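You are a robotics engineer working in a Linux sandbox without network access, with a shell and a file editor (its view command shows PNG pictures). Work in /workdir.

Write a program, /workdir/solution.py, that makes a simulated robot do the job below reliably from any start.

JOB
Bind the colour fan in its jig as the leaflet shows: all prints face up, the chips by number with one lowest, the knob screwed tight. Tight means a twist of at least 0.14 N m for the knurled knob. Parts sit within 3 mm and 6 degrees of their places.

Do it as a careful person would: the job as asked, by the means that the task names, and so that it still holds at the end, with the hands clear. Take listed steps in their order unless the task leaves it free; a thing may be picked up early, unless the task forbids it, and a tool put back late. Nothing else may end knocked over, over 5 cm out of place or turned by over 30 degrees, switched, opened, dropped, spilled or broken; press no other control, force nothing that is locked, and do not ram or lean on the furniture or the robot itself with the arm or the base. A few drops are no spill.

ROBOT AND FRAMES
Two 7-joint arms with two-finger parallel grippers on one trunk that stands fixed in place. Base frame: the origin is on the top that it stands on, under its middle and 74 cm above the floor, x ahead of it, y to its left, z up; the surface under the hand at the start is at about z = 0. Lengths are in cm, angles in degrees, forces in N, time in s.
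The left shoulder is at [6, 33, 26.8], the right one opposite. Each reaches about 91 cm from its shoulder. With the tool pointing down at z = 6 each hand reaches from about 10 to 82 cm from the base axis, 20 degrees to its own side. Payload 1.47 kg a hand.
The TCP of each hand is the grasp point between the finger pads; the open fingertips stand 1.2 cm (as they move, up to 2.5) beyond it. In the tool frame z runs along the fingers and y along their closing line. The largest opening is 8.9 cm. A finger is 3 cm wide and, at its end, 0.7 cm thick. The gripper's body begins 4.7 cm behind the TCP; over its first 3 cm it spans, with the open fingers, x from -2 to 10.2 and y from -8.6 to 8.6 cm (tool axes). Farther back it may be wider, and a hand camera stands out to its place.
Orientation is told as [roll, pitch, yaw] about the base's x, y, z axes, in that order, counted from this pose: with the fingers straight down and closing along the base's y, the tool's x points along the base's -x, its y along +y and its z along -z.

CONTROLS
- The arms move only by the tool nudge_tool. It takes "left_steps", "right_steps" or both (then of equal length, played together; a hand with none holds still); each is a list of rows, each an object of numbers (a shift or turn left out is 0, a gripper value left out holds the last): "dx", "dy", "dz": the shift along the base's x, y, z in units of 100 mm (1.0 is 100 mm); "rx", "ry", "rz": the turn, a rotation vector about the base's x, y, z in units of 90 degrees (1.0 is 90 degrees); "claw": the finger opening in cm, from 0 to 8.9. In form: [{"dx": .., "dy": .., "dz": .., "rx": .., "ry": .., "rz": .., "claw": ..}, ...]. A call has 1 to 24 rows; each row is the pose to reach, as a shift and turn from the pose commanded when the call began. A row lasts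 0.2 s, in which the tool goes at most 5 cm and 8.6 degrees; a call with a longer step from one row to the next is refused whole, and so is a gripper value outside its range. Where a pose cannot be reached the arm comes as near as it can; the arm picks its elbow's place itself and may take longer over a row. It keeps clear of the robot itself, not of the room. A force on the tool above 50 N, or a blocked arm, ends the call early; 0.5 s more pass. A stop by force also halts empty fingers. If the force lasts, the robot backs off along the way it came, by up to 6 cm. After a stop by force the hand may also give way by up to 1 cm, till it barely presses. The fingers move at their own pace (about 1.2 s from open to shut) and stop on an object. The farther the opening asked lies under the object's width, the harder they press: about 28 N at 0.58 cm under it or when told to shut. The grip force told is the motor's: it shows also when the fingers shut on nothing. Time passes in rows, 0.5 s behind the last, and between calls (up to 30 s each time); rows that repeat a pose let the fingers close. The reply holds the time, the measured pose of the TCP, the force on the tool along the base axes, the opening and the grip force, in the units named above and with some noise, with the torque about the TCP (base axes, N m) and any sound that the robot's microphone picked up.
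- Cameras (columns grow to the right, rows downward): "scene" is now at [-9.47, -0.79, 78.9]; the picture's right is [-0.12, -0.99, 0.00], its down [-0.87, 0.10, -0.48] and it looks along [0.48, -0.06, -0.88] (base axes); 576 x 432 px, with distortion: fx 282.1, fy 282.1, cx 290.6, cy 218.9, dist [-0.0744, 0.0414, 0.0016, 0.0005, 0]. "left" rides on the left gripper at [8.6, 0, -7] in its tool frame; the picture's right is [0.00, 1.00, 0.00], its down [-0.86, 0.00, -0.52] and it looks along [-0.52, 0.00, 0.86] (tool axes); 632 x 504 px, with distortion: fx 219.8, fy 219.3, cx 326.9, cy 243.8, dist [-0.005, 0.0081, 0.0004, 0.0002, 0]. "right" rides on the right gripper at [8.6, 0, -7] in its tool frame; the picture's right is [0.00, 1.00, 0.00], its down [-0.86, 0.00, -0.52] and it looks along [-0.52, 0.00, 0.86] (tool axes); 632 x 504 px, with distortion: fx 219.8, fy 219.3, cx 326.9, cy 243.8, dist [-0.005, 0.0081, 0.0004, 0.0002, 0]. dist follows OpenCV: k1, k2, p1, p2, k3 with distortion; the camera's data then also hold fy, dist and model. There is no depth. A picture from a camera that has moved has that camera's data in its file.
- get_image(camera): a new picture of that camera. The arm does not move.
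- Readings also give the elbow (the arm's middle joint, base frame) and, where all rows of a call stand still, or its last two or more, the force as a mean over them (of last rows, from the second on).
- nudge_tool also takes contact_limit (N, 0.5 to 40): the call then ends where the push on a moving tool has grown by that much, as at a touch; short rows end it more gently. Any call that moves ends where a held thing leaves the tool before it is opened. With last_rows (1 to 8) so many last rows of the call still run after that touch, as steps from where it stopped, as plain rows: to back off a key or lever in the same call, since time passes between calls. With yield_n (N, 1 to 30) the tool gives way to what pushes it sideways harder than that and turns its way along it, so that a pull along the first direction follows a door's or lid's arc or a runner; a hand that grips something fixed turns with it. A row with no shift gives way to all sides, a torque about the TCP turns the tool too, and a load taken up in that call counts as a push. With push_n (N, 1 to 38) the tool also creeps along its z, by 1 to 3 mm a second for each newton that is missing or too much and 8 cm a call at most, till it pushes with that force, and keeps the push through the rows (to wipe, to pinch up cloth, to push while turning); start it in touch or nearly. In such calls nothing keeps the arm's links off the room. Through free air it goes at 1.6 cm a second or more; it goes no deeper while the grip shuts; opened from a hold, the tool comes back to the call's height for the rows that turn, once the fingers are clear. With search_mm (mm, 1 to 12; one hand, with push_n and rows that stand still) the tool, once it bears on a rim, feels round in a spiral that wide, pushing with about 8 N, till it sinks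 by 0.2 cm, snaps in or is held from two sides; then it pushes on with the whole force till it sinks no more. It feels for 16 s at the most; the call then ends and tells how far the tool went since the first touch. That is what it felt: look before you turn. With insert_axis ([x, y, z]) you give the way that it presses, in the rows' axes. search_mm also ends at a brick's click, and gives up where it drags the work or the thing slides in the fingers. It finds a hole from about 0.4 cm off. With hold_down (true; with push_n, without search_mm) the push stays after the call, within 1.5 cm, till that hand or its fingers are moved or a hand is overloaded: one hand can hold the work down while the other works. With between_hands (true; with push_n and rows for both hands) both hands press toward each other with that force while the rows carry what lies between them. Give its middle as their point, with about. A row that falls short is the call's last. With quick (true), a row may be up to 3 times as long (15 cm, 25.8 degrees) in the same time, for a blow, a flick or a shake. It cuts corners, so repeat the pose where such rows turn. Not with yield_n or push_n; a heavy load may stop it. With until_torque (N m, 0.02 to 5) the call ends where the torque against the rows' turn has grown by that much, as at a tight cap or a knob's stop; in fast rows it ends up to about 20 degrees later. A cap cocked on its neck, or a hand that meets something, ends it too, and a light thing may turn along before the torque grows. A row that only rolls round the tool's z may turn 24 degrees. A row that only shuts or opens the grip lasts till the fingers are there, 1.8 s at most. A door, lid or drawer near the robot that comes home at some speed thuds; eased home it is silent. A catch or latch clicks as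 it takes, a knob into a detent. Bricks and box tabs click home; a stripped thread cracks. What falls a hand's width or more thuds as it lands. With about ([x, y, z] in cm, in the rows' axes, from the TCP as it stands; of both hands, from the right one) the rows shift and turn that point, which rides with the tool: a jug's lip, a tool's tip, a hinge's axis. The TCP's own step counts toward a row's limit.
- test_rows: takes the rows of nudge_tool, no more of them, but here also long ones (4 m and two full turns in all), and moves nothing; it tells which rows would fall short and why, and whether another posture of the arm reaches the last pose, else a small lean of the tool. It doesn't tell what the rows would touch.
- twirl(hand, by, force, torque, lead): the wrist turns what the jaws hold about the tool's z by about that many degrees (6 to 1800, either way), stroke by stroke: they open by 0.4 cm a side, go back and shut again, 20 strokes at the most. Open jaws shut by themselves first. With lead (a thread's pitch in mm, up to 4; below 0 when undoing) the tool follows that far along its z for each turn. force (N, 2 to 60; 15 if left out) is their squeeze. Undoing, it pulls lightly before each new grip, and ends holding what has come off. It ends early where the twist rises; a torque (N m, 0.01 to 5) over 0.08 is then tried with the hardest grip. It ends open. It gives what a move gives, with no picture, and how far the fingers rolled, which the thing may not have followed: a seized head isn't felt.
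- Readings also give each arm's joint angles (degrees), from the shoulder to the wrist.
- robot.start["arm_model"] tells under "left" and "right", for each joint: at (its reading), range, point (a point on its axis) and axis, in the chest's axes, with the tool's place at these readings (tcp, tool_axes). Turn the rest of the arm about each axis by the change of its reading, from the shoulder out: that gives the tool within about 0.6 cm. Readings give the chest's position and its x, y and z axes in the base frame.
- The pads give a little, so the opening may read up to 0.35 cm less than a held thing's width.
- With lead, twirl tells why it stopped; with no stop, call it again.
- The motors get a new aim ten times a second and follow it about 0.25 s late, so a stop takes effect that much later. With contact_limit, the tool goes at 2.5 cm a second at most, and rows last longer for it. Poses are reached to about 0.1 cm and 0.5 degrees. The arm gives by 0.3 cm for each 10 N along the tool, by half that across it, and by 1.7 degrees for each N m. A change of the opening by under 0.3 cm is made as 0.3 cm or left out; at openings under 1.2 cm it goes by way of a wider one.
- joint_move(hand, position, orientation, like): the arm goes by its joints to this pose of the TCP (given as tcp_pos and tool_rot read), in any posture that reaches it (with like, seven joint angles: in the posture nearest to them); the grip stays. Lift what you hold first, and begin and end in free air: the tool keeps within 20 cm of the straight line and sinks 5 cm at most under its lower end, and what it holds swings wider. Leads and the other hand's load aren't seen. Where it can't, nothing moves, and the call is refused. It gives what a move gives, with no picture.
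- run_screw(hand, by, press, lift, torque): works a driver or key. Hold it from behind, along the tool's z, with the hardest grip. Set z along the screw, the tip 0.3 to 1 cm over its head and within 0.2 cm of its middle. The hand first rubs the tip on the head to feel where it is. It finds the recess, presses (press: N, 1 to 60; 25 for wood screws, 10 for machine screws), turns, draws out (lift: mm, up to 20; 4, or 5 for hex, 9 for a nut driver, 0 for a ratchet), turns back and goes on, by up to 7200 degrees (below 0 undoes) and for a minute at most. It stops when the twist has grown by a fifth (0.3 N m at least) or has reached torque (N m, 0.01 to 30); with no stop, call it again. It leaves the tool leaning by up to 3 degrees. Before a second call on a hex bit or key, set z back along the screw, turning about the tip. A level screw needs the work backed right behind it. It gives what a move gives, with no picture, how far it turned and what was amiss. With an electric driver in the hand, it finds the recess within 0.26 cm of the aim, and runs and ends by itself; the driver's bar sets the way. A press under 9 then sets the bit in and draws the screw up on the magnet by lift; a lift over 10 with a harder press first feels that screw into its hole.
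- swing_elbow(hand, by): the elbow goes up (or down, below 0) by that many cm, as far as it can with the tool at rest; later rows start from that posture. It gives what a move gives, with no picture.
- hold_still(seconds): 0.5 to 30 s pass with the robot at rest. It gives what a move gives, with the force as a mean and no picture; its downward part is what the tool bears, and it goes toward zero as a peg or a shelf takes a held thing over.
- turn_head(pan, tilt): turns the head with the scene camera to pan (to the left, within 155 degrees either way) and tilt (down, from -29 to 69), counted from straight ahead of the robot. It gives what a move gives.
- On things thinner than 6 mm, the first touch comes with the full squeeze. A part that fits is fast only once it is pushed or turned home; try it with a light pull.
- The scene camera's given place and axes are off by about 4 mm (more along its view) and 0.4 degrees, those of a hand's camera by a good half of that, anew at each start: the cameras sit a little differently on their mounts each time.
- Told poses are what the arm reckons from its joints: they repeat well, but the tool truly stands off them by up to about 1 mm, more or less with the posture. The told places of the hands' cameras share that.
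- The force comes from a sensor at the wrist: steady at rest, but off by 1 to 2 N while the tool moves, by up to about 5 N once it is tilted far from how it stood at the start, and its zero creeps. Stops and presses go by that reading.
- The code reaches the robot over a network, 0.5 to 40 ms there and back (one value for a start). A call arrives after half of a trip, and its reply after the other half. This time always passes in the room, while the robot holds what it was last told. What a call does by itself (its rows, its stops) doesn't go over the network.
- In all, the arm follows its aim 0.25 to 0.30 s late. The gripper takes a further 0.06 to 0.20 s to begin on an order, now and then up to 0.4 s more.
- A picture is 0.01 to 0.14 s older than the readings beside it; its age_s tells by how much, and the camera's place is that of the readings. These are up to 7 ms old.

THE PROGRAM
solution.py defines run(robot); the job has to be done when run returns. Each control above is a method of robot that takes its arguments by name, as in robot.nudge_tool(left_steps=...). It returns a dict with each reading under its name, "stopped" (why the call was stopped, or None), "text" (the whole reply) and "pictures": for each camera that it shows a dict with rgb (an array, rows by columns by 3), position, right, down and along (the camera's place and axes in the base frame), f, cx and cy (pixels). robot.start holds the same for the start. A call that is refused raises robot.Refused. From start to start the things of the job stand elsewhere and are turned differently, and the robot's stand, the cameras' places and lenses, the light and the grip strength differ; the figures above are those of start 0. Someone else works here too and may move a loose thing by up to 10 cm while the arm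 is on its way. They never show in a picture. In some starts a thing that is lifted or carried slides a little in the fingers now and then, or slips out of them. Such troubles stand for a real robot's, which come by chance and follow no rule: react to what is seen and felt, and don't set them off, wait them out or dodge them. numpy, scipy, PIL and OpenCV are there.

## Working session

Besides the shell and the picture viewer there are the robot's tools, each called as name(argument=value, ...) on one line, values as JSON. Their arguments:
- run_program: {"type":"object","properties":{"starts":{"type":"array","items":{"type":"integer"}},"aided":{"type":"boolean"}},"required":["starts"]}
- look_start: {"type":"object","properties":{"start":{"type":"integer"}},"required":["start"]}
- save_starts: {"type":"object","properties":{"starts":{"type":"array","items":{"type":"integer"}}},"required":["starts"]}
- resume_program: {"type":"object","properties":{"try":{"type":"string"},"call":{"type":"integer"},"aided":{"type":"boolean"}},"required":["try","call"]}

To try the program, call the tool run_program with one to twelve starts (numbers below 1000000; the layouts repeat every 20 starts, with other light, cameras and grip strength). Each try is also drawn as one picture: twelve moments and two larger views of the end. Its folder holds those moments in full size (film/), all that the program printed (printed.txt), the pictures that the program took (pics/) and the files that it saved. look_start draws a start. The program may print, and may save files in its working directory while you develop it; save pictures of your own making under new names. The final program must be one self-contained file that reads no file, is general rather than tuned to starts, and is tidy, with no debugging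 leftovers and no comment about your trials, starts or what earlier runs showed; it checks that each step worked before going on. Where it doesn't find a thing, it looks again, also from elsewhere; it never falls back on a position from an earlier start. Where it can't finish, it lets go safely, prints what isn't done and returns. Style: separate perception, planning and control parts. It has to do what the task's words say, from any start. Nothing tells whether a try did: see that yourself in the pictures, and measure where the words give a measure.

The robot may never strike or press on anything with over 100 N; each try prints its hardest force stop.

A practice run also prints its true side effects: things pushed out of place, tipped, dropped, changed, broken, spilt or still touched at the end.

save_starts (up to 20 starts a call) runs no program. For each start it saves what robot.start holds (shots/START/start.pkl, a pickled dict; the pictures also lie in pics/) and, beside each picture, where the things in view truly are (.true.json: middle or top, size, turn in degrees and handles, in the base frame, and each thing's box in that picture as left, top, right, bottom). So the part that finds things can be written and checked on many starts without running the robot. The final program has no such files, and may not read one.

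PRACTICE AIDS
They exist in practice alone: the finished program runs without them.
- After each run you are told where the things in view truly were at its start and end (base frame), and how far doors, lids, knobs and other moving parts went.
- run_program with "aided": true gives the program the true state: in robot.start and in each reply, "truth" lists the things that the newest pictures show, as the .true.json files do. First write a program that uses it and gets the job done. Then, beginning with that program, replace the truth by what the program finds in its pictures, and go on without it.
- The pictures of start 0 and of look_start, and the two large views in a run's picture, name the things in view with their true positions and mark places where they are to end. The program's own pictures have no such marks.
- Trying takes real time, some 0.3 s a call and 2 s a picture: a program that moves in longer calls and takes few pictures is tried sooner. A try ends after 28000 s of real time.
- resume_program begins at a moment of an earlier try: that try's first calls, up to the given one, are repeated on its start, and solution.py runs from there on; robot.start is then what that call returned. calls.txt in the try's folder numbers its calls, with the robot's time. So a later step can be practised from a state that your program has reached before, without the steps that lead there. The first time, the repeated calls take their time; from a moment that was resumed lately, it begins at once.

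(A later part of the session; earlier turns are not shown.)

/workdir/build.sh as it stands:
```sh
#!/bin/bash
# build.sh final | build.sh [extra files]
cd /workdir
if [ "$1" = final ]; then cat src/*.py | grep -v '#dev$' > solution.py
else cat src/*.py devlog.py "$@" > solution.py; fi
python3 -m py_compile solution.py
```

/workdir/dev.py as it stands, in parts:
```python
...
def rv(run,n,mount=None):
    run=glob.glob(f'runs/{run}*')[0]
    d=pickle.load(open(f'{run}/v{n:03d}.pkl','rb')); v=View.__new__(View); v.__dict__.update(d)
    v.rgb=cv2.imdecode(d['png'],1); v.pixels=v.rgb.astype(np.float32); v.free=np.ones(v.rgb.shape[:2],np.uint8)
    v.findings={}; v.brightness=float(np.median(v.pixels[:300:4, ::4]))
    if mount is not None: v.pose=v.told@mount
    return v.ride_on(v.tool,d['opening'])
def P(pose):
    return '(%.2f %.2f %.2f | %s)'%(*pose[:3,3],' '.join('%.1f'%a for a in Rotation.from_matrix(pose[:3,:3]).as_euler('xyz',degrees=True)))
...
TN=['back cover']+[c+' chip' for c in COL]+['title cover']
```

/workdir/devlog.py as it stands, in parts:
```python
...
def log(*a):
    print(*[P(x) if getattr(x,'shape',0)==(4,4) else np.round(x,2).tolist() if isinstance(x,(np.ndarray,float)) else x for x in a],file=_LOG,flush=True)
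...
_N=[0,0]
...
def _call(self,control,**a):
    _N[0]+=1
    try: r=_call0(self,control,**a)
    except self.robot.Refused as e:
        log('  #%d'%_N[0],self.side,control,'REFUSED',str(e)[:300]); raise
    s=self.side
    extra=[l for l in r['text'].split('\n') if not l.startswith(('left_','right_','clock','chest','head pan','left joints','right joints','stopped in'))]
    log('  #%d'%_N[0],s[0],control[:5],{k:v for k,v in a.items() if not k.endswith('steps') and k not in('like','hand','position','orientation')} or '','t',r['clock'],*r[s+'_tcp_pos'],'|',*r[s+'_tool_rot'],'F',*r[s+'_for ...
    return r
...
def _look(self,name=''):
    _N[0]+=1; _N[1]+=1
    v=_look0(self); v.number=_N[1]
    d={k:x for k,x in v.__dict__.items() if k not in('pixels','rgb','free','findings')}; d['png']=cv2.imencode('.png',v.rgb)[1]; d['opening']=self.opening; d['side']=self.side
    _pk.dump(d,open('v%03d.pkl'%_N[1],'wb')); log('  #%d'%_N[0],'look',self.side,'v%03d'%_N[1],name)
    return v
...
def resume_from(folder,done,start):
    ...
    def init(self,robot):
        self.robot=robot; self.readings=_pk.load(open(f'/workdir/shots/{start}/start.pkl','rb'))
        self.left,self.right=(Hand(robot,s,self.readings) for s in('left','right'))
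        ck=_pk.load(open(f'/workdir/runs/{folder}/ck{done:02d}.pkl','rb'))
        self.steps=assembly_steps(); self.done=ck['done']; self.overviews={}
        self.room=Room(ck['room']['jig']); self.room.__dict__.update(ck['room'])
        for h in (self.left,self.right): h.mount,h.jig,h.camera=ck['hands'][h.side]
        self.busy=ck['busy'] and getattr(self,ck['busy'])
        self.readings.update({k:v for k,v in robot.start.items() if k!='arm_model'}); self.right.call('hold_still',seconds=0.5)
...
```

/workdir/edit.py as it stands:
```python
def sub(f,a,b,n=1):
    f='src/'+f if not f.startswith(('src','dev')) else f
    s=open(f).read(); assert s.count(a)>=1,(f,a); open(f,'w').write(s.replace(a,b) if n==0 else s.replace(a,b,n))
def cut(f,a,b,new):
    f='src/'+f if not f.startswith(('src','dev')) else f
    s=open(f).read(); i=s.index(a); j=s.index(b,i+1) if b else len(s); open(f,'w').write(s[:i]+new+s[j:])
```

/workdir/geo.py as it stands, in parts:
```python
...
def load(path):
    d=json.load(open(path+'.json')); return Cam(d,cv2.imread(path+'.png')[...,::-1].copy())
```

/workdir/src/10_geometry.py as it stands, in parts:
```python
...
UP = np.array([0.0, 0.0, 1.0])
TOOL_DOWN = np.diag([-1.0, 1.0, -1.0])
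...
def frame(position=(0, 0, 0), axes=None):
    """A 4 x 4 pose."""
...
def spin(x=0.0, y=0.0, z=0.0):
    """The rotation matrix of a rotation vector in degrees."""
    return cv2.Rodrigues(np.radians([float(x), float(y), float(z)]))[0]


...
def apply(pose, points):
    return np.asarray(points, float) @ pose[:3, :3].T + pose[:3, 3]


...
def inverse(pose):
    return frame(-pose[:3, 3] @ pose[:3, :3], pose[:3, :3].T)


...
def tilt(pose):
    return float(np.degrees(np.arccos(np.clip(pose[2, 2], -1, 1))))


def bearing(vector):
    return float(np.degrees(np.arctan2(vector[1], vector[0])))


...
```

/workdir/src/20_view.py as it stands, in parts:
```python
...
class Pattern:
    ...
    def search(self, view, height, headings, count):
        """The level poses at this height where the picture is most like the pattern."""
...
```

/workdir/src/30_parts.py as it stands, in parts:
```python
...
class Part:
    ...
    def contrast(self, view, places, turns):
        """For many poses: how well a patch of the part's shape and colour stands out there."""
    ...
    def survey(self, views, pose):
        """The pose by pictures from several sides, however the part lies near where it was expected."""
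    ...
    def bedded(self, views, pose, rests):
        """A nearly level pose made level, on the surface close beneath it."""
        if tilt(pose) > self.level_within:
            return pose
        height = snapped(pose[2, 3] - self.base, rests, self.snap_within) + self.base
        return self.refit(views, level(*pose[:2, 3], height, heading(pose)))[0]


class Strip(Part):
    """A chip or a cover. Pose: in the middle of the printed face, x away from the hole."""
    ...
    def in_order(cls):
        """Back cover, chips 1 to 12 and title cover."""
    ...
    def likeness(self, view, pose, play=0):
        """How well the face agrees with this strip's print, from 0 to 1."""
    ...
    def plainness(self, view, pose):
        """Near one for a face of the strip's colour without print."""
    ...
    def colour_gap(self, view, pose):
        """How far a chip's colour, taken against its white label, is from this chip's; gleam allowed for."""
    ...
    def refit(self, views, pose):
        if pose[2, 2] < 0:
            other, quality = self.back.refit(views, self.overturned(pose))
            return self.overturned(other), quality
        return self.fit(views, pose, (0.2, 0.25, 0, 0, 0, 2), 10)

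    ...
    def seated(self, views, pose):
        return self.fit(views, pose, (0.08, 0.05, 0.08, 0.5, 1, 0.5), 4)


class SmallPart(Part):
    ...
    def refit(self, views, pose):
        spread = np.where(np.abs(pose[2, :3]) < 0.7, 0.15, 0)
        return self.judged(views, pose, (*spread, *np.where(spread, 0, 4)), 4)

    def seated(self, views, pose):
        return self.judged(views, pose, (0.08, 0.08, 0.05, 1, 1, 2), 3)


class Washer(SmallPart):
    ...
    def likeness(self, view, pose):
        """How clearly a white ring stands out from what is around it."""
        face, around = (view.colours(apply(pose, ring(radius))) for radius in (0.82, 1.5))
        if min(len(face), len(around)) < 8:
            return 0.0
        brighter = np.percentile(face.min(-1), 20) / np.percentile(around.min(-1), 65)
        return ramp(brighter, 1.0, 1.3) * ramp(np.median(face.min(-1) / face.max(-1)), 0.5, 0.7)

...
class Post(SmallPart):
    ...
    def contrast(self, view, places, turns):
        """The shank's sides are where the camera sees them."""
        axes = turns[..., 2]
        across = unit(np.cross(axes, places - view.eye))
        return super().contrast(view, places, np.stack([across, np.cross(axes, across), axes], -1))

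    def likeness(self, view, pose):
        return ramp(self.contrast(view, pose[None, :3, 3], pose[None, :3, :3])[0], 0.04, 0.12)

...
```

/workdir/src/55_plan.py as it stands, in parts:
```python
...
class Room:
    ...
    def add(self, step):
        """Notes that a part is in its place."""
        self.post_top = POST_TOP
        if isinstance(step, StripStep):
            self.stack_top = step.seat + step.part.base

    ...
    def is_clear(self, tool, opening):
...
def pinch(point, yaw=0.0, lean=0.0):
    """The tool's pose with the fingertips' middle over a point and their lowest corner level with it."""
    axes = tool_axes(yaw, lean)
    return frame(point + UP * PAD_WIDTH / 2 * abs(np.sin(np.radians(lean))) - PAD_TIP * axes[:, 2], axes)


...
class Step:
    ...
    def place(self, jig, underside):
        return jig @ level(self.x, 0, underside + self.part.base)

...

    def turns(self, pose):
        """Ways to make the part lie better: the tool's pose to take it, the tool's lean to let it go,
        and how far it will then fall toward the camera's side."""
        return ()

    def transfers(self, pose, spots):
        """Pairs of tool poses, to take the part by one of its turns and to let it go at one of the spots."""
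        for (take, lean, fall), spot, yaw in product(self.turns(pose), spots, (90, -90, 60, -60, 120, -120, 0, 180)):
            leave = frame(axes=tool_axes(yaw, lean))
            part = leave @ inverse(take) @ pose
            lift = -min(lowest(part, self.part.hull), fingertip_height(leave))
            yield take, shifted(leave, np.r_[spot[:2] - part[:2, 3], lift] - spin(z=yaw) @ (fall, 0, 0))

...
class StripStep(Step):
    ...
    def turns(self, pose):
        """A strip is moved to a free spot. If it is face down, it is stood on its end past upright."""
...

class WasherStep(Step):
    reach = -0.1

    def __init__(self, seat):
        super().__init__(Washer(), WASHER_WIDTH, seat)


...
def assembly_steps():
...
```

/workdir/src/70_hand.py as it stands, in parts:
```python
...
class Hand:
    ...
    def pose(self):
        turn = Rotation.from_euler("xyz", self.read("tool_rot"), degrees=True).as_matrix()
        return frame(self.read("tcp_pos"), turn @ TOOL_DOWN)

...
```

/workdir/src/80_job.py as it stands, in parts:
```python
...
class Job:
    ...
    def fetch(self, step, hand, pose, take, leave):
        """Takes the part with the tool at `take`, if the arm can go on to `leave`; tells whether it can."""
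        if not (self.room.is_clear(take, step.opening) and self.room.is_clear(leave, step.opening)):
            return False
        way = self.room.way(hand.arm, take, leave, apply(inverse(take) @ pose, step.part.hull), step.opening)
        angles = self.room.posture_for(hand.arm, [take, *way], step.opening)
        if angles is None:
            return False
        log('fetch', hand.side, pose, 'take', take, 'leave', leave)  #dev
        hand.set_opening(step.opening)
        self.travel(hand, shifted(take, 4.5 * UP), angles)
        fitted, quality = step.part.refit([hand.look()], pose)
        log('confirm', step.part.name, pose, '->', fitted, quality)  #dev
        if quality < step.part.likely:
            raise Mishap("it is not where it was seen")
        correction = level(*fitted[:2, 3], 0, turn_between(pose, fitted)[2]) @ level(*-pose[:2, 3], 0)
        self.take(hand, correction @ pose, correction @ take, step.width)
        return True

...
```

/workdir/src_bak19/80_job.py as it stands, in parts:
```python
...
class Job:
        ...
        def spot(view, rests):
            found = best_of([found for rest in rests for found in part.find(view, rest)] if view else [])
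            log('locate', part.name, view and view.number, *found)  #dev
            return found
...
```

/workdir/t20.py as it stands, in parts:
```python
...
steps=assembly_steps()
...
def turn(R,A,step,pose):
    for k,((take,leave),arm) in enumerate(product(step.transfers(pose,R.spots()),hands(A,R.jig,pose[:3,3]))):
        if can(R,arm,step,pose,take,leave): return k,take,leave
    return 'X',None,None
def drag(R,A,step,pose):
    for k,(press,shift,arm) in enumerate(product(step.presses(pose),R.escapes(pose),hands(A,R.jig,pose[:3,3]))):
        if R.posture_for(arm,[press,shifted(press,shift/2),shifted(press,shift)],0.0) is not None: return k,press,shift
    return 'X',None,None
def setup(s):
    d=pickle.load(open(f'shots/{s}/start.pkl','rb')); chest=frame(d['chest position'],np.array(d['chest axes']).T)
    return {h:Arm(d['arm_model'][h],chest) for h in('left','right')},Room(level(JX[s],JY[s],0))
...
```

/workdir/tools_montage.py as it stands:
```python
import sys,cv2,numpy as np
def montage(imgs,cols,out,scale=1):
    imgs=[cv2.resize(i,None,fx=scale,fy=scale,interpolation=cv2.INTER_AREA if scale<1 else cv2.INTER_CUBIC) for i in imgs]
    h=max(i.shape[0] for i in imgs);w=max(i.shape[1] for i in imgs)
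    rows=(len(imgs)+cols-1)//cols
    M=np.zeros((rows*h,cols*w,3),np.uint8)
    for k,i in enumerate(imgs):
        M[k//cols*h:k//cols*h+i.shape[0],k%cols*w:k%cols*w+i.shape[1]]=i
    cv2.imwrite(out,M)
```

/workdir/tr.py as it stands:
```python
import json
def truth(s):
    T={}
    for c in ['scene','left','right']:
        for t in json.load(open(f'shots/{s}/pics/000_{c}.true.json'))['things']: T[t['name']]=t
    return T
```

```bash
cd /workdir; python3 - <<'E'
from edit import *
cut('55_plan.py','''    def turns(self, pose):
        """A fallen post''','class WasherStep','''    def turns(self, pose):
        """A fallen post is stood on its head if the hand can lean toward its tip, else moved to a free spot."""
        slope, tip = tilt(pose), bearing(pose[:3, 2])
        points = [apply(pose, (0, 0, along)) - 0.5 * UP for along in (3.4, 2.8, 4.0)]
        for point in points:
            yield pinch(point, tip, 23), max(23 - slope, -64), 0.0
            yield pinch(point, tip + 180, -0.6 * slope), min(0.4 * slope, 34), 0.0
        for point, yaw in product(points, (tip, tip + 180)):
            yield pinch(point, yaw), 0, 0.0


''')
sub('80_job.py','''        if not (self.room.is_clear(take, step.opening) and self.room.is_clear(leave, step.opening)):
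            return False
''','''        if not all(self.room.is_clear(tool, step.opening) for tool in (take, leave)):
            return False
''')
E
cat > t37.py <<'E'
from t20 import *
def ln(t): return round(tilt(t@frame(axes=TOOL_DOWN))*np.sign(t[2,0]*-1))
def chainof(R,A,st,p):
    out=[]
    for _ in range(3):
        k,a,b=turn(R,A,st,p)
        if a is None: return out+['X']
        out.append(ln(b))
        if abs(ln(a)-ln(b))>30: return out
        p=b@inverse(a)@p
    return out+['loop']
for s in (0,1,13,18):
    A,R=setup(s); J=R.jig; t0=time.time()
    st=steps[0]
    print(s,'post',[chainof(R,A,st,J@frame((x,y,z),spin(z=a)@spin(y=94))) for x,y,z in((-4,-12,2),(-4,7.5,0.8),(5,-20,2),(-10,0,.8),(12,25,2),(0,4,1.8)) for a in (0,90,180,270)],'%.1f'%(time.time()-t0)); t0=time.time()
    for k in range(8): R.add(steps[k])
    st=steps[8]
    r=[chainof(R,A,st,J@frame((x,y,z),spin(z=a)@spin(x=180))) for x,y,z in((-2,-14,2),(-2,14,2),(5,-20,2),(12.5,0,0),(12,25,2)) for a in (0,90,180,45)]
    print(s,'flip',r,'%.1f'%(time.time()-t0)); t0=time.time()
    print(s,'lean',[drag(R,A,st,p)[0] for y,z,r in((-2.9,2.7,63),(2.9,2.7,-63),(-3.3,2.2,35),(3.3,2.2,-35),(-6.5,.7,15)) for p in [J@frame((0,y,z),spin(x=r))]],'%.1f'%(time.time()-t0))
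E
python3 t37.py
```

```text
0 post [[-64], [-64], [0, -64], [34], ['X'], [-64], ['X'], ['X'], [-64], [-64], [0, -64], [-64], ['X'], [-64], [0, -64], [-64], [0, -64], [-64], [0, -64], [-64], ['X'], [-64], ['X'], ['X']] 17.9
0 flip [[0, 55], [55], [0, 55], [0, 55], [55], [55], [55], [55], [0, 55], [55], [0, 55], [0, 55], [-20, 55], [55], [0, 55], [0, 55], [0, 55], [55], [0, 55], [55]] 22.1
0 lean [104, 104, 64, 64, 100] 0.9
1 post [[-64], [-64], [0, -64], [0, -64], ['X'], [-64], ['X'], ['X'], [-64], [-64], [0, -64], [-64], ['X'], [-64], ['X'], ['X'], ['X'], [-64], [0, -64], [-64], ['X'], [-64], ['X'], ['X']] 25.6
1 flip [[55], [0, 55], [55], [0, 55], [55], [0, 55], [55], [55], [0, 55], [55], [0, 55], [0, 55], [-20, 55], [55], [0, 55], [0, 55], [0, 55], [55], [0, 55], [55]] 23.0
1 lean [104, 104, 64, 64, 100] 0.8
13 post [[-64], [-64], [0, -64], [-64], ['X'], [-64], [-64], ['X'], [-64], [-64], [-64], [-64], ['X'], [-64], [0, -64], [-64], ['X'], [0, -64], [0, -64], [-64], ['X'], [-64], ['X'], ['X']] 25.7
13 flip [[55], [55], [55], [0, 55], [55], [0, 55], [55], [0, 55], [0, 55], [55], [0, 55], [0, 55], [-20, 55], [55], [0, 55], [0, 55], [0, 55], [55], [20, 55], [55]] 22.3
13 lean [104, 104, 64, 64, 20] 0.5
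18 post [[-64], [-64], [0, -64], [0, -64], ['X'], [-64], [-64], ['X'], [-64], [-64], [-64], [-64], ['X'], [-64], ['X'], [0, -64], ['X'], [-64], [0, -64], [-64], ['X'], [-64], ['X'], ['X']] 23.9
18 flip [[55], [0, 55], [55], [0, 55], [55], [55], [55], [20, 55], [0, 55], [55], [0, 55], [0, 55], [-20, 55], [55], [0, 55], [0, 55], [0, 55], [55], [0, 55], [0, 55]] 21.3
18 lean [104, 104, 64, 64, 20] 0.5
```

```bash
cd /workdir; cat > t39.py <<'E'
from dev import *
import re
def parse(l):
    return [frame(np.array(m[:3],float),Rotation.from_euler('xyz',np.array(m[3:],float),degrees=True).as_matrix()) for m in re.findall(r'\((\S+) (\S+) (\S+) \| (\S+) (\S+) ([^)]+)\)',l)]
def cases(pat,name):
    for f in sorted(glob.glob(pat+'/log.txt')):
        run=f.split('/')[1]; part=None; looks=[]; J={}
        for l in open(f):
            if l.startswith('====='): part=l[10:].strip()
            if l.startswith('CALIB'): J[l.split()[1]]=parse(l)[1]
            m=re.search(r'look (\w+) v(\d+)',l)
            if m: looks.append(int(m[2])); side=m[1]
            if part==name and l.startswith(('confirm','check','inspect')):
                yield run,l.split()[0],looks[-3:],parse(l),float(l.split()[-1]),J[side]
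if __name__=='__main__':
  steps=assembly_steps()
  for st in (steps[0],steps[-2]):
    part=st.part; first=set()
    for run,kind,looks,ps,q,J in cases('runs/01[89]_*',part.name):
        V=[rv(run,n) for n in looks]
        if kind=='check':
            seat=st.place(J,st.seat); p,q2=part.seated(V[-1:],seat); print(run,'seated',q,'%.2f'%q2,'lik %.2f'%part.likeness(V[-1],p), 'con',part.contrast(V[-1],p[None,:3,3],p[None,:3,:3]))
        elif run not in first:
            first.add(run); t=time.time(); p,q2=part.survey(V,ps[0]); b=part.bedded(V,p,part.rests)
            print(run,'survey',q,P(ps[1]),P(p),'%.2f'%q2,P(b),'con',[part.contrast(v,p[None,:3,3],p[None,:3,:3])[0].round(2) for v in V],'%.1fs'%(time.time()-t))
        else:
            p,q2=part.refit(V[-1:],ps[0]); print(run,'refit',q,'%.2f'%q2,part.contrast(V[-1],p[None,:3,3],p[None,:3,:3]))
E
python3 t39.py
```

```text
018_start13 survey 0.79 (38.72 -23.89 1.20 | 0.0 0.0 1.3) (38.73 -23.89 1.26 | -0.1 -0.2 1.3) 0.81 (38.72 -23.89 1.20 | 0.0 0.0 1.1) con [np.float32(0.36), np.float32(0.36), np.float32(0.5)] 0.1s
018_start13 refit 0.84 0.84 [0.36]
018_start13 seated 0.66 0.66 lik 1.00 con [0.45]
018_start26 survey 0.77 (32.30 -30.41 1.20 | 0.0 0.0 24.2) (32.34 -30.40 1.29 | -0.1 -0.6 24.0) 0.83 (32.30 -30.42 1.20 | 0.0 0.0 24.6) con [np.float32(0.41), np.float32(0.32), np.float32(0.47)] 0.1s
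018_start26 refit 0.74 0.74 [0.16]
018_start26 seated 0.7 0.64 lik 1.00 con [0.5]
018_start37 survey 0.82 (35.18 -33.83 1.20 | 0.0 0.0 -2.8) (35.18 -33.82 1.21 | 0.1 0.1 -2.9) 0.80 (35.18 -33.83 1.20 | 0.0 0.0 -3.0) con [np.float32(0.15), np.float32(0.38), np.float32(0.33)] 0.1s
018_start37 refit 0.78 0.78 [0.19]
018_start37 seated 0.72 0.64 lik 1.00 con [0.43]
018_start9 survey 0.77 (35.80 -37.67 1.20 | 0.0 0.0 29.9) (35.79 -37.68 1.21 | -0.2 0.4 30.0) 0.75 (35.80 -37.67 1.20 | 0.0 0.0 30.0) con [np.float32(0.13), np.float32(0.3), np.float32(0.25)] 0.2s
018_start9 refit 0.82 0.82 [0.14]
018_start9 seated 0.58 0.58 lik 1.00 con [0.55]
019_start10 survey 0.77 (31.00 -34.06 1.20 | 0.0 0.0 55.9) (30.99 -34.07 1.20 | 0.0 0.2 56.0) 0.77 (31.00 -34.06 1.20 | 0.0 0.0 56.1) con [np.float32(0.14), np.float32(0.5), np.float32(0.37)] 0.2s
019_start10 refit 0.76 0.76 [0.47]
019_start10 seated 0.6 0.58 lik 1.00 con [0.5]
019_start11 survey 0.77 (41.00 -28.90 1.20 | 0.0 0.0 1.9) (41.01 -28.91 1.28 | -0.3 0.4 2.2) 0.81 (41.00 -28.89 1.20 | 0.0 0.0 1.9) con [np.float32(0.24), np.float32(0.28), np.float32(0.37)] 0.1s
019_start11 refit 0.8 0.80 [0.27]
019_start11 seated 0.6 0.60 lik 1.00 con [0.48]
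019_start26 survey 0.7 (32.28 -30.44 1.20 | 0.0 0.0 22.5) (32.34 -30.42 1.33 | -0.1 -0.2 23.1) 0.79 (32.28 -30.44 1.20 | 0.0 0.0 22.8) con [np.float32(0.27), np.float32(0.41), np.float32(0.37)] 0.2s
019_start26 refit 0.78 0.80 [0.15]
019_start26 seated 0.66 0.68 lik 1.00 con [0.51]
019_start4 survey 0.79 (37.38 -31.42 1.20 | 0.0 0.0 82.1) (37.38 -31.42 1.24 | 0.1 0.1 82.3) 0.77 (37.38 -31.42 1.20 | 0.0 0.0 82.1) con [np.float32(0.5), np.float32(0.54), np.float32(0.61)] 0.2s
019_start4 refit 0.74 0.74 [0.63]
019_start4 seated 0.66 0.66 lik 1.00 con [0.23]
019_start5 survey 0.82 (40.95 -33.45 1.20 | 0.0 0.0 0.0) (40.95 -33.45 1.20 | 0.1 0.1 -0.1) 0.82 (40.95 -33.45 1.20 | 0.0 0.0 -0.0) con [np.float32(0.09), np.float32(0.36), np.float32(0.11)] 0.1s
019_start5 refit 0.86 0.57 [0.09]
019_start5 seated 0.7 0.72 lik 1.00 con [0.52]
019_start8 survey 0.82 (34.94 -34.05 1.20 | 0.0 0.0 -3.2) (34.94 -34.05 1.27 | -0.1 0.3 -3.7) 0.83 (34.94 -34.05 1.20 | 0.0 0.0 -3.2) con [np.float32(0.1), np.float32(0.37), np.float32(0.17)] 0.1s
019_start8 refit 0.9 0.90 [0.17]
019_start8 seated 0.76 0.76 lik 1.00 con [0.58]
018_start13 survey 1.0 (38.03 -17.50 2.30 | 0.0 0.0 0.0) (38.05 -17.50 2.38 | -0.2 0.6 -0.0) 1.00 (38.03 -17.50 2.30 | 0.0 0.0 -0.0) con [np.float32(1.07), np.float32(1.07), np.float32(1.07)] 0.0s
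018_start13 refit 1.0 1.00 [1.05]
018_start13 seated 0.75 0.75 lik 1.00 con [0.16]
018_start26 survey 0.99 (34.86 -26.41 2.30 | 0.0 0.0 0.0) (34.87 -26.41 2.33 | -0.5 1.3 -0.0) 0.99 (34.86 -26.41 2.30 | 0.0 0.0 -0.0) con [np.float32(1.07), np.float32(1.07), np.float32(1.07)] 0.1s
018_start26 refit 1.0 1.00 [1.07]
018_start26 seated 0.75 0.75 lik 1.00 con [0.38]
018_start37 survey 1.0 (34.95 -27.42 2.30 | 0.0 0.0 0.0) (34.97 -27.42 2.37 | 0.7 1.6 0.0) 0.98 (34.95 -27.42 2.30 | 0.0 0.0 0.0) con [np.float32(1.06), np.float32(1.06), np.float32(1.06)] 0.0s
018_start37 refit 1.0 1.00 [1.05]
018_start37 seated 0.72 0.66 lik 0.88 con [0.26]
018_start9 survey 0.99 (36.19 -33.06 2.30 | 0.0 0.0 0.0) (36.20 -33.06 2.33 | 0.1 1.6 0.0) 0.99 (36.19 -33.06 2.30 | 0.0 0.0 0.0) con [np.float32(1.07), np.float32(1.07), np.float32(1.07)] 0.0s
018_start9 refit 1.0 1.00 [1.07]
018_start9 seated 0.67 0.67 lik 1.00 con [0.38]
019_start10 survey 1.0 (33.21 -26.83 2.30 | 0.0 0.0 0.0) (33.23 -26.82 2.34 | 0.4 2.2 0.0) 0.99 (33.21 -26.83 2.30 | 0.0 0.0 0.0) con [np.float32(1.04), np.float32(1.04), np.float32(1.04)] 0.0s
019_start10 refit 1.0 1.00 [1.04]
019_start10 seated 0.69 0.69 lik 1.00 con [0.43]
019_start26 survey 1.0 (34.84 -26.41 2.30 | 0.0 0.0 0.0) (34.86 -26.40 2.37 | -0.4 -0.2 0.0) 1.00 (34.84 -26.41 2.30 | 0.0 0.0 0.0) con [np.float32(1.07), np.float32(1.07), np.float32(1.07)] 0.1s
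019_start26 refit 1.0 1.00 [1.07]
019_start26 seated 0.72 0.72 lik 1.00 con [0.35]
019_start4 survey 0.98 (40.69 -32.12 2.30 | 0.0 0.0 0.0) (40.71 -32.12 2.35 | -0.0 1.7 -0.0) 1.00 (40.69 -32.12 2.30 | 0.0 0.0 -0.0) con [np.float32(1.08), np.float32(1.08), np.float32(1.08)] 0.1s
019_start4 refit 1.0 1.00 [1.08]
019_start4 seated 0.69 0.69 lik 1.00 con [0.36]
019_start5 survey 1.0 (40.46 -27.06 2.30 | 0.0 0.0 0.0) (40.48 -27.06 2.36 | 0.8 1.4 0.0) 0.99 (40.46 -27.06 2.30 | 0.0 0.0 0.0) con [np.float32(1.07), np.float32(1.07), np.float32(1.06)] 0.0s
019_start5 refit 1.0 1.00 [1.07]
019_start5 seated 0.69 0.72 lik 1.00 con [0.26]
019_start8 survey 1.0 (34.87 -27.63 2.30 | 0.0 0.0 0.0) (34.88 -27.64 2.35 | 1.8 1.6 0.0) 1.00 (34.87 -27.63 2.30 | 0.0 0.0 0.0) con [np.float32(1.08), np.float32(1.07), np.float32(1.07)] 0.0s
019_start8 refit 1.0 1.00 [1.07]
019_start8 seated 0.72 0.72 lik 1.00 con [0.2]
```

```bash
cd /workdir; nproc; python3 - <<'E'
from edit import *
sub('30_parts.py','[0], 0.04, 0.12)','[0], 0.03, 0.08)')
E
cat > t40.py <<'E'
from dev import *
from multiprocessing import Pool
D=pickle.load(open('sset.pkl','rb')); S=Strip.in_order()
def one(item):
    run,n,k,p,q=item; v=rv(run,n)
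    if k==0: return k,[S[0].plainness(v,p)],np.linalg.norm(p[:3,3]-v.eye),(run,n),None
    if k==13: return k,[S[13].likeness(v,p)],np.linalg.norm(p[:3,3]-v.eye),(run,n),S[13].back.plainness(v,p)
    sc=[c.likeness(v,p,1)-0.5*c.colour_gap(v,p) for c in S[1:13]]
    return k,sc,np.linalg.norm(p[:3,3]-v.eye),(run,n),(S[k].likeness(v,p),S[0].plainness(v,p),S[k].back.plainness(v,p))
if __name__=='__main__':
    cv2.setNumThreads(1)
    R=Pool(4).map(one,D)
    for k in range(14):
        r=[x for x in R if x[0]==k]
        if k in(0,13):
            a=np.array([x[1][0] for x in r]); print(TN[k],len(r),np.percentile(a,[2,10,25,50]),[ (x[3],round(x[1][0],2)) for x in r if x[1][0]<0.5][:6]); continue
        ok=[x for x in r if x[4][0]>0.5]
        lead=np.array([x[1][k-1]-max(np.delete(x[1],k-1)) for x in ok])
        print(TN[k],len(r),len(ok),'lead',np.percentile(lead,[0,2,10,50]),'asback',max(x[4][1] for x in r),'plain',np.percentile([x[4][2] for x in r],[90,100]),[(x[3],int(np.argmax(x[1]))+1,round(x[2])) for x,l in zip(ok,lead) if l<0.06][:4])
E
time python3 t40.py
```

```text
2
back cover 15 [1. 1. 1. 1.] []
red chip 177 160 lead [0.07 0.29 0.35 0.41] asback 0.0 plain [0. 1.] []
orange chip 88 79 lead [0.15 0.16 0.22 0.3 ] asback 0.0 plain [0.   0.41] []
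yellow chip 130 122 lead [0.17 0.21 0.24 0.3 ] asback 0.017776169180053092 plain [0.   0.74] []
green chip 66 53 lead [0.28 0.29 0.31 0.34] asback 0.004150756725343069 plain [0.   0.29] []
teal chip 68 67 lead [0.14 0.15 0.16 0.2 ] asback 0.0 plain [0.   0.18] []
blue chip 170 157 lead [-0.    0.11  0.13  0.16] asback 0.026883912229486384 plain [0.   0.43] [(('016_start7', 85), 6, 25), (('018_start9', 17), 6, 23), (('018_start9', 36), 8, 26)]
purple chip 73 72 lead [0.46 0.46 0.5  0.52] asback 0.0 plain [0. 0.] []
pink chip 349 337 lead [0.03 0.06 0.13 0.23] asback 0.1433101551985585 plain [0.   0.77] [(('018_start9', 22), 8, 30), (('018_start9', 40), 8, 44), (('018_start9', 42), 8, 34), (('018_start9', 58), 8, 29)]
brown chip 277 265 lead [-0.03  0.09  0.18  0.29] asback 0.1333666661462729 plain [0.   0.39] [(('019_start5', 13), 8, 32), (('019_start5', 24), 9, 32), (('019_start5', 52), 9, 32), (('019_start5', 60), 8, 32)]
grey chip 163 156 lead [0.02 0.26 0.49 0.52] asback 0.11549133062362671 plain [0.   0.12] [(('018_start9', 52), 10, 29)]
silver chip 165 134 lead [0.22 0.28 0.34 0.4 ] asback 0.1854459376021289 plain [0.16 0.63] []
white chip 103 103 lead [0.2  0.23 0.29 0.39] asback 0.0 plain [0. 0.] []
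title cover 208 [0.   0.   0.94 0.96] [(('016_start2', 21), 0.0), (('016_start7', 18), 0.0), (('016_start7', 27), 0.0), (('016_start7', 29), 0.0), (('016_start7', 39), 0.0), (('016_start7', 41), 0.0)]
real	0m23.403s
user	0m44.920s
sys	0m0.650s
```

```bash
cd /workdir; python3 - <<'E'
from edit import *
sub('devlog.py',"self.overviews={}\n","self.overviews={}; self.last_seen=None\n")
sub('devlog.py',"    except self.robot.Refused as e:\n        log('  #%d'%_N[0],self.side,control,'REFUSED',str(e)[:300]); raise","    except Mishap as e:\n        log('  #%d'%_N[0],self.side,control,'REFUSED',str(e)[:300]); raise")
sub('devlog.py',"not in('pixels','rgb','free','findings')","not in('pixels','rgb','free','tones','brass')")
E
./build.sh
```

```text
(no output)
```

run_program(starts=[12,14,15,16,18,19])

```text
start 12: the program ran to its end; ended at 637 s after 426 calls; force stops 0; side effects: none; picture: runs/020_start12/film.png
truly, at the start (base frame, cm): binding post middle [30.3, -37.7, 3.9], turned -166.0 degrees; back cover middle [37.8, 27.5, 2.2], turned -99.0 degrees; red chip middle [22.1, -25.2, 2.1], turned -88.0 degrees; orange chip middle [21.6, 16.8, 2.1], turned -99.0 degrees; yellow chip middle [36.3, -24.7, 2.1], turned -88.0 degrees; green chip middle [34.5, 8.0, 2.1], turned -99.0 degrees; teal chip middle [23.8, 29.8, 2.1], turned -99.0 degrees; blue chip middle [22.6, -38.3, 2.1], turned -88.0 degrees; purple chip middle [36.7, 21.0, 2.1], turned -99.0 degrees; pink chip middle [21.9, -18.6, 2.1], turned -88.0 degrees; brown chip middle [20.5, 10.3, 2.1], turned -99.0 degrees; grey chip middle [36.1, -18.1, 2.1], turned -88.0 degrees; silver chip middle [22.7, 23.3, 2.1], turned -99.0 degrees; white chip middle [35.6, 14.5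, 2.1], turned -99.0 degrees; title cover middle [22.4, -31.7, 2.2], turned -88.0 degrees; nylon washer middle [33.6, -31.6, 2.1], turned -88.0 degrees
truly, at the end (base frame, cm): binding post middle [21.7, -6.0, 4.2], turned 180.0 degrees; back cover middle [25.7, -6.0, 2.2], turned -90.0 degrees; red chip middle [25.8, -6.0, 2.4], turned -90.0 degrees; orange chip middle [25.7, -6.0, 2.7], turned -90.0 degrees; yellow chip middle [24.0, -14.6, 0.1], turned -85.0 degrees; green chip middle [34.5, 8.0, 2.1], turned -99.0 degrees; teal chip middle [23.8, 29.8, 2.1], turned -99.0 degrees; blue chip middle [23.5, -40.1, 2.1], turned -85.0 degrees; purple chip middle [36.7, 21.0, 2.1], turned -99.0 degrees; pink chip middle [21.9, -20.4, 2.1], turned -85.0 degrees; brown chip middle [20.5, 10.3, 2.1], turned -99.0 degrees; grey chip middle [35.9, -19.2, 2.1], turned -85.0 degrees; silver chip middle [22.7, 23.3, 2.1], turned -99.0 degrees; white chip middle [35.6, 14.5, 2.1], turned -99.0 degrees; title cover middle [22.9, -33.5, 2.2], turned -85.0 degrees; nylon washer middle [34.0, -32.7, 2.1], turned -85.0 degrees
chip 3: it is not seen in the fingers
chip 3: it is not seen in the fingers
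chip 3: it is not seen in the fingers
chip 3: it slipped out of the fingers
chip 3: the fingers did not get hold of it
chip 3: the fingers did not get hold of it
chip 3: the fingers did not get hold of it
chip 3: something is in the way of the fingers
chip 3: something is in the way of the fingers
chip 3: something is in the way of the fingers
Stopped: the chip 3 could not be put in place. Not done: chip 3, chip 4, chip 5, chip 6, chip 7, chip 8, chip 9, chip 10, chip 11, chip 12, title cover, washer, knob.
cpu 60 calls 426 looks 94

start 14: the program ran to its end; ended at 826 s after 450 calls; force stops 0; side effects: none; picture: runs/020_start14/film.png
truly, at the start (base frame, cm): binding post middle [29.0, -27.7, 3.9], turned 53.0 degrees; back cover middle [37.8, 38.7, 2.2], turned -102.0 degrees; red chip middle [18.3, -16.6, 2.1], turned -87.0 degrees; orange chip middle [21.1, 28.7, 2.1], turned -102.0 degrees; yellow chip middle [32.5, -15.8, 2.1], turned -87.0 degrees; green chip middle [33.6, 19.3, 2.1], turned -102.0 degrees; teal chip middle [23.9, 41.6, 2.1], turned -102.0 degrees; blue chip middle [19.0, -29.7, 2.1], turned -87.0 degrees; purple chip middle [36.4, 32.2, 2.1], turned -102.0 degrees; pink chip middle [18.0, -10.0, 2.1], turned -87.0 degrees; brown chip middle [19.7, 22.3, 2.1], turned -102.0 degrees; grey chip middle [32.2, -9.2, 2.1], turned -87.0 degrees; silver chip middle [22.5, 35.2, 2.1], turned -102.0 degrees; white chip middle [35.0, 25.8, 2.1], turned -102.0 degrees; title cover middle [18.7, -23.2, 2.2], turned -87.0 degrees; nylon washer middle [29.9, -22.8, 2.1], turned -87.0 degrees
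truly, at the end (base frame, cm): binding post middle [21.7, 4.0, 4.2], turned 87.0 degrees; back cover middle [25.7, 4.0, 2.1], turned -90.0 degrees; red chip middle [25.8, 4.0, 2.4], turned -90.0 degrees; orange chip middle [25.7, 4.0, 2.6], turned -90.0 degrees; yellow chip middle [25.7, 4.0, 2.9], turned -90.0 degrees; green chip middle [25.8, 4.0, 3.1], turned -90.0 degrees; teal chip middle [25.8, 4.0, 3.4], turned -90.0 degrees; blue chip middle [25.8, 4.0, 3.6], turned -90.0 degrees; purple chip middle [25.7, 4.0, 3.8], turned -90.0 degrees; pink chip middle [25.7, 4.0, 4.1], turned -90.0 degrees; brown chip middle [25.7, 4.0, 4.3], turned -90.0 degrees; grey chip middle [25.7, 3.9, 4.6], turned -90.0 degrees; silver chip middle [25.7, 4.0, 4.8], turned -91.0 degrees; white chip middle [25.7, 4.1, 5.1], turned -89.0 degrees; title cover middle [25.7, 4.0, 5.3], turned -90.0 degrees; nylon washer middle [21.7, 4.0, 5.7], turned -87.0 degrees
chip 8: it is not seen in the fingers
The fan is bound and the knob is tight.
cpu 71 calls 450 looks 95

start 15: the program ran to its end; ended at 889 s after 623 calls; force stops 0; side effects: none; picture: runs/020_start15/film.png
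truly, at the start (base frame, cm): binding post middle [34.0, -34.4, 3.9], turned -99.0 degrees; back cover middle [35.5, 31.6, 2.2], turned -90.0 degrees; red chip middle [24.3, -20.2, 2.1], turned -90.0 degrees; orange chip middle [21.4, 18.3, 2.1], turned -90.0 degrees; yellow chip middle [38.5, -20.2, 2.1], turned -90.0 degrees; green chip middle [35.6, 11.8, 2.1], turned -90.0 degrees; teal chip middle [21.3, 31.5, 2.1], turned -90.0 degrees; blue chip middle [24.3, -33.4, 2.1], turned -90.0 degrees; purple chip middle [35.5, 25.0, 2.1], turned -90.0 degrees; pink chip middle [24.3, -13.6, 2.1], turned -90.0 degrees; brown chip middle [21.4, 11.7, 2.1], turned -90.0 degrees; grey chip middle [38.5, -13.6, 2.1], turned -90.0 degrees; silver chip middle [21.3, 24.9, 2.1], turned -90.0 degrees; white chip middle [35.6, 18.4, 2.1], turned -90.0 degrees; title cover middle [24.3, -26.8, 2.2], turned -90.0 degrees; nylon washer middle [35.5, -27.0, 2.1], turned -90.0 degrees
truly, at the end (base frame, cm): binding post middle [21.7, -1.0, 4.2], turned -90.0 degrees; back cover middle [25.7, -1.0, 2.1], turned -90.0 degrees; red chip middle [25.7, -1.1, 2.4], turned -90.0 degrees; orange chip middle [25.7, -1.1, 2.6], turned -90.0 degrees; yellow chip middle [25.7, -1.0, 2.9], turned -90.0 degrees; green chip middle [25.7, -1.1, 3.1], turned -90.0 degrees; teal chip middle [25.8, -1.0, 3.4], turned -90.0 degrees; blue chip middle [25.7, -1.0, 3.6], turned -90.0 degrees; purple chip middle [25.7, -1.0, 3.9], turned -90.0 degrees; pink chip middle [25.2, -13.2, 2.1], turned -90.0 degrees; brown chip middle [21.4, 11.7, 2.1], turned -90.0 degrees; grey chip middle [38.5, -13.6, 2.1], turned -90.0 degrees; silver chip middle [21.3, 24.9, 2.1], turned -90.0 degrees; white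 chip middle [35.6, 18.4, 2.1], turned -90.0 degrees; title cover middle [24.3, -26.8, 2.2], turned -90.0 degrees; nylon washer middle [35.5, -27.0, 2.1], turned -90.0 degrees
back cover: the fingers did not get hold of it
back cover: the fingers did not get hold of it
chip 3: it is not seen in the fingers
chip 3: it is not seen in the fingers
chip 8: it is not seen in the fingers
chip 8: it is not seen in the fingers
chip 8: the fingers did not get hold of it
chip 8: it is not seen in the fingers
chip 8: it is not seen in the fingers
chip 8: the fingers did not get hold of it
chip 8: the fingers did not get hold of it
chip 8: it is not seen in the fingers
chip 8: the fingers did not get hold of it
chip 8: it is not seen in the fingers
chip 8: it is not seen in the fingers
chip 8: it is not seen in the fingers
chip 8: it is not seen in the fingers
chip 8: it is not seen in the fingers
chip 8: it is not seen in the fingers
chip 8: it is not seen in the fingers
Stopped: the chip 8 could not be put in place. Not done: chip 8, chip 9, chip 10, chip 11, chip 12, title cover, washer, knob.
cpu 76 calls 623 looks 150

start 16: the program ran to its end; ended at 878 s after 484 calls; force stops 0; side effects: none; picture: runs/020_start16/film.png
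truly, at the start (base frame, cm): binding post middle [33.1, -33.6, 3.9], turned -10.0 degrees; back cover middle [34.2, 31.9, 2.2], turned -86.0 degrees; red chip middle [22.0, -21.2, 2.1], turned -83.0 degrees; orange chip middle [20.9, 17.8, 2.1], turned -86.0 degrees; yellow chip middle [36.1, -19.4, 2.1], turned -83.0 degrees; green chip middle [35.5, 12.2, 2.1], turned -86.0 degrees; teal chip middle [20.0, 31.0, 2.1], turned -86.0 degrees; blue chip middle [23.7, -34.3, 2.1], turned -83.0 degrees; purple chip middle [34.6, 25.4, 2.1], turned -86.0 degrees; pink chip middle [21.2, -14.7, 2.1], turned -83.0 degrees; brown chip middle [21.3, 11.2, 2.1], turned -86.0 degrees; grey chip middle [35.3, -12.9, 2.1], turned -83.0 degrees; silver chip middle [20.4, 24.4, 2.1], turned -86.0 degrees; white chip middle [35.0, 18.8, 2.1], turned -86.0 degrees; title cover middle [22.8, -27.8, 2.2], turned -83.0 degrees; nylon washer middle [34.0, -26.6, 2.1], turned -83.0 degrees
truly, at the end (base frame, cm): binding post middle [21.7, -1.0, 4.2], turned -3.0 degrees; back cover middle [25.7, -1.0, 2.1], turned -89.0 degrees; red chip middle [25.7, -1.0, 2.4], turned -90.0 degrees; orange chip middle [25.7, -1.0, 2.6], turned -90.0 degrees; yellow chip middle [25.7, -1.0, 2.9], turned -90.0 degrees; green chip middle [25.7, -1.0, 3.1], turned -90.0 degrees; teal chip middle [25.7, -0.9, 3.4], turned -90.0 degrees; blue chip middle [25.7, -1.0, 3.6], turned -90.0 degrees; purple chip middle [25.7, -1.0, 3.8], turned -90.0 degrees; pink chip middle [25.7, -1.0, 4.1], turned -90.0 degrees; brown chip middle [25.7, -1.0, 4.3], turned -90.0 degrees; grey chip middle [25.7, -1.0, 4.6], turned -90.0 degrees; silver chip middle [25.7, -1.0, 4.8], turned -90.0 degrees; white chip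 middle [25.7, -1.0, 5.1], turned -90.0 degrees; title cover middle [25.7, -1.0, 5.3], turned -90.0 degrees; nylon washer middle [21.7, -1.0, 5.7], turned -82.0 degrees
chip 8: it is not seen in the fingers
chip 8: it is not seen in the fingers
The fan is bound and the knob is tight.
cpu 84 calls 484 looks 105

start 18: the program ran to its end; ended at 1094 s after 621 calls; force stops 0; side effects: none; picture: runs/020_start18/film.png
truly, at the start (base frame, cm): binding post middle [33.2, -23.9, 3.9], turned -95.0 degrees; back cover middle [36.5, 43.1, 2.2], turned -101.0 degrees; red chip middle [22.8, -9.7, 2.1], turned -95.0 degrees; orange chip middle [19.9, 33.0, 2.1], turned -101.0 degrees; yellow chip middle [36.9, -11.0, 2.1], turned -95.0 degrees; green chip middle [32.6, 23.7, 2.1], turned -101.0 degrees; teal chip middle [22.5, 45.9, 2.1], turned -101.0 degrees; blue chip middle [21.5, -22.8, 2.1], turned -95.0 degrees; purple chip middle [35.2, 36.7, 2.1], turned -101.0 degrees; pink chip middle [23.4, -3.1, 2.1], turned -95.0 degrees; brown chip middle [18.6, 26.5, 2.1], turned -101.0 degrees; grey chip middle [37.5, -4.5, 2.1], turned -95.0 degrees; silver chip middle [21.2, 39.5, 2.1], turned -101.0 degrees; white chip middle [33.9, 30.2, 2.1], turned -101.0 degrees; title cover middle [22.2, -16.3, 2.2], turned -95.0 degrees; nylon washer middle [33.3, -17.5, 2.1], turned -95.0 degrees
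truly, at the end (base frame, cm): binding post middle [21.7, 9.0, 4.2], turned -93.0 degrees; back cover middle [25.7, 9.0, 2.1], turned -90.0 degrees; red chip middle [25.7, 9.0, 2.4], turned -90.0 degrees; orange chip middle [25.7, 9.0, 2.6], turned -90.0 degrees; yellow chip middle [25.7, 9.0, 2.9], turned -90.0 degrees; green chip middle [25.7, 9.0, 3.1], turned -90.0 degrees; teal chip middle [25.7, 9.0, 3.4], turned -90.0 degrees; blue chip middle [25.7, 9.0, 3.6], turned -90.0 degrees; purple chip middle [25.7, 9.0, 3.8], turned -90.0 degrees; pink chip middle [25.7, 9.0, 4.1], turned -90.0 degrees; brown chip middle [25.7, 9.0, 4.3], turned -90.0 degrees; grey chip middle [25.7, 9.0, 4.6], turned -90.0 degrees; silver chip middle [25.7, 9.0, 4.8], turned -90.0 degrees; white chip middle [25.7, 9.0, 5.1], turned -90.0 degrees; title cover middle [25.7, 9.0, 5.3], turned -90.0 degrees; nylon washer middle [21.7, 9.0, 5.7], turned -99.0 degrees
chip 7: it slipped out of the fingers
chip 7: the fingers did not get hold of it
chip 7: it slipped out of the fingers
chip 7: the fingers did not get hold of it
chip 7: the fingers did not get hold of it
chip 7: the fingers did not get hold of it
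chip 7: the fingers did not get hold of it
chip 7: the fingers did not get hold of it
chip 7: the fingers did not get hold of it
chip 8: it is not seen in the fingers
The fan is bound and the knob is tight.
cpu 93 calls 621 looks 138

start 19: the program ran to its end; ended at 820 s after 567 calls; force stops 0; side effects: none; picture: runs/020_start19/film.png
truly, at the start (base frame, cm): binding post middle [30.1, -32.2, 3.9], turned -107.0 degrees; back cover middle [37.2, 34.5, 2.2], turned -87.0 degrees; red chip middle [21.7, -20.3, 2.1], turned -88.0 degrees; orange chip middle [23.7, 20.6, 2.1], turned -87.0 degrees; yellow chip middle [35.9, -19.8, 2.1], turned -88.0 degrees; green chip middle [38.2, 14.7, 2.1], turned -87.0 degrees; teal chip middle [23.0, 33.8, 2.1], turned -87.0 degrees; blue chip middle [22.2, -33.5, 2.1], turned -88.0 degrees; purple chip middle [37.5, 27.9, 2.1], turned -87.0 degrees; pink chip middle [21.4, -13.7, 2.1], turned -88.0 degrees; brown chip middle [24.0, 14.0, 2.1], turned -87.0 degrees; grey chip middle [35.6, -13.2, 2.1], turned -88.0 degrees; silver chip middle [23.3, 27.2, 2.1], turned -87.0 degrees; white chip middle [37.9, 21.3, 2.1], turned -87.0 degrees; title cover middle [21.9, -26.9, 2.2], turned -88.0 degrees; nylon washer middle [33.1, -26.7, 2.1], turned -88.0 degrees
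truly, at the end (base frame, cm): binding post middle [21.8, -1.0, 4.2], turned -90.0 degrees; back cover middle [25.7, -1.0, 2.1], turned -90.0 degrees; red chip middle [25.8, -1.0, 2.4], turned -90.0 degrees; orange chip middle [25.8, -1.0, 2.6], turned -90.0 degrees; yellow chip middle [25.7, -0.9, 2.9], turned -90.0 degrees; green chip middle [25.7, -1.0, 3.1], turned -90.0 degrees; teal chip middle [25.7, -1.0, 3.4], turned -90.0 degrees; blue chip middle [25.7, -0.9, 3.6], turned -90.0 degrees; purple chip middle [25.7, -1.0, 3.9], turned -90.0 degrees; pink chip middle [21.9, -11.1, 2.1], turned -84.0 degrees; brown chip middle [24.0, 14.0, 2.1], turned -87.0 degrees; grey chip middle [35.6, -13.2, 2.1], turned -88.0 degrees; silver chip middle [23.3, 27.2, 2.1], turned -87.0 degrees; white chip middle [37.9, 21.3, 2.1], turned -87.0 degrees; title cover middle [21.9, -26.9, 2.2], turned -88.0 degrees; nylon washer middle [33.1, -26.7, 2.1], turned -88.0 degrees
chip 8: it is not seen in the fingers
chip 8: it is not seen in the fingers
chip 8: it is not seen in the fingers
chip 8: it is not seen in the fingers
chip 8: it is not seen in the fingers
chip 8: it is not seen in the fingers
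chip 8: it is not seen in the fingers
chip 8: it is not seen in the fingers
chip 8: the fingers did not get hold of it
chip 8: it is not seen in the fingers
chip 8: it is not seen in the fingers
chip 8: it is not seen in the fingers
chip 8: it is not seen in the fingers
chip 8: it is not seen in the fingers
chip 8: the fingers did not get hold of it
chip 8: it is not seen in the fingers
Stopped: the chip 8 could not be put in place. Not done: chip 8, chip 9, chip 10, chip 11, chip 12, title cover, washer, knob.
cpu 60 calls 567 looks 131
```

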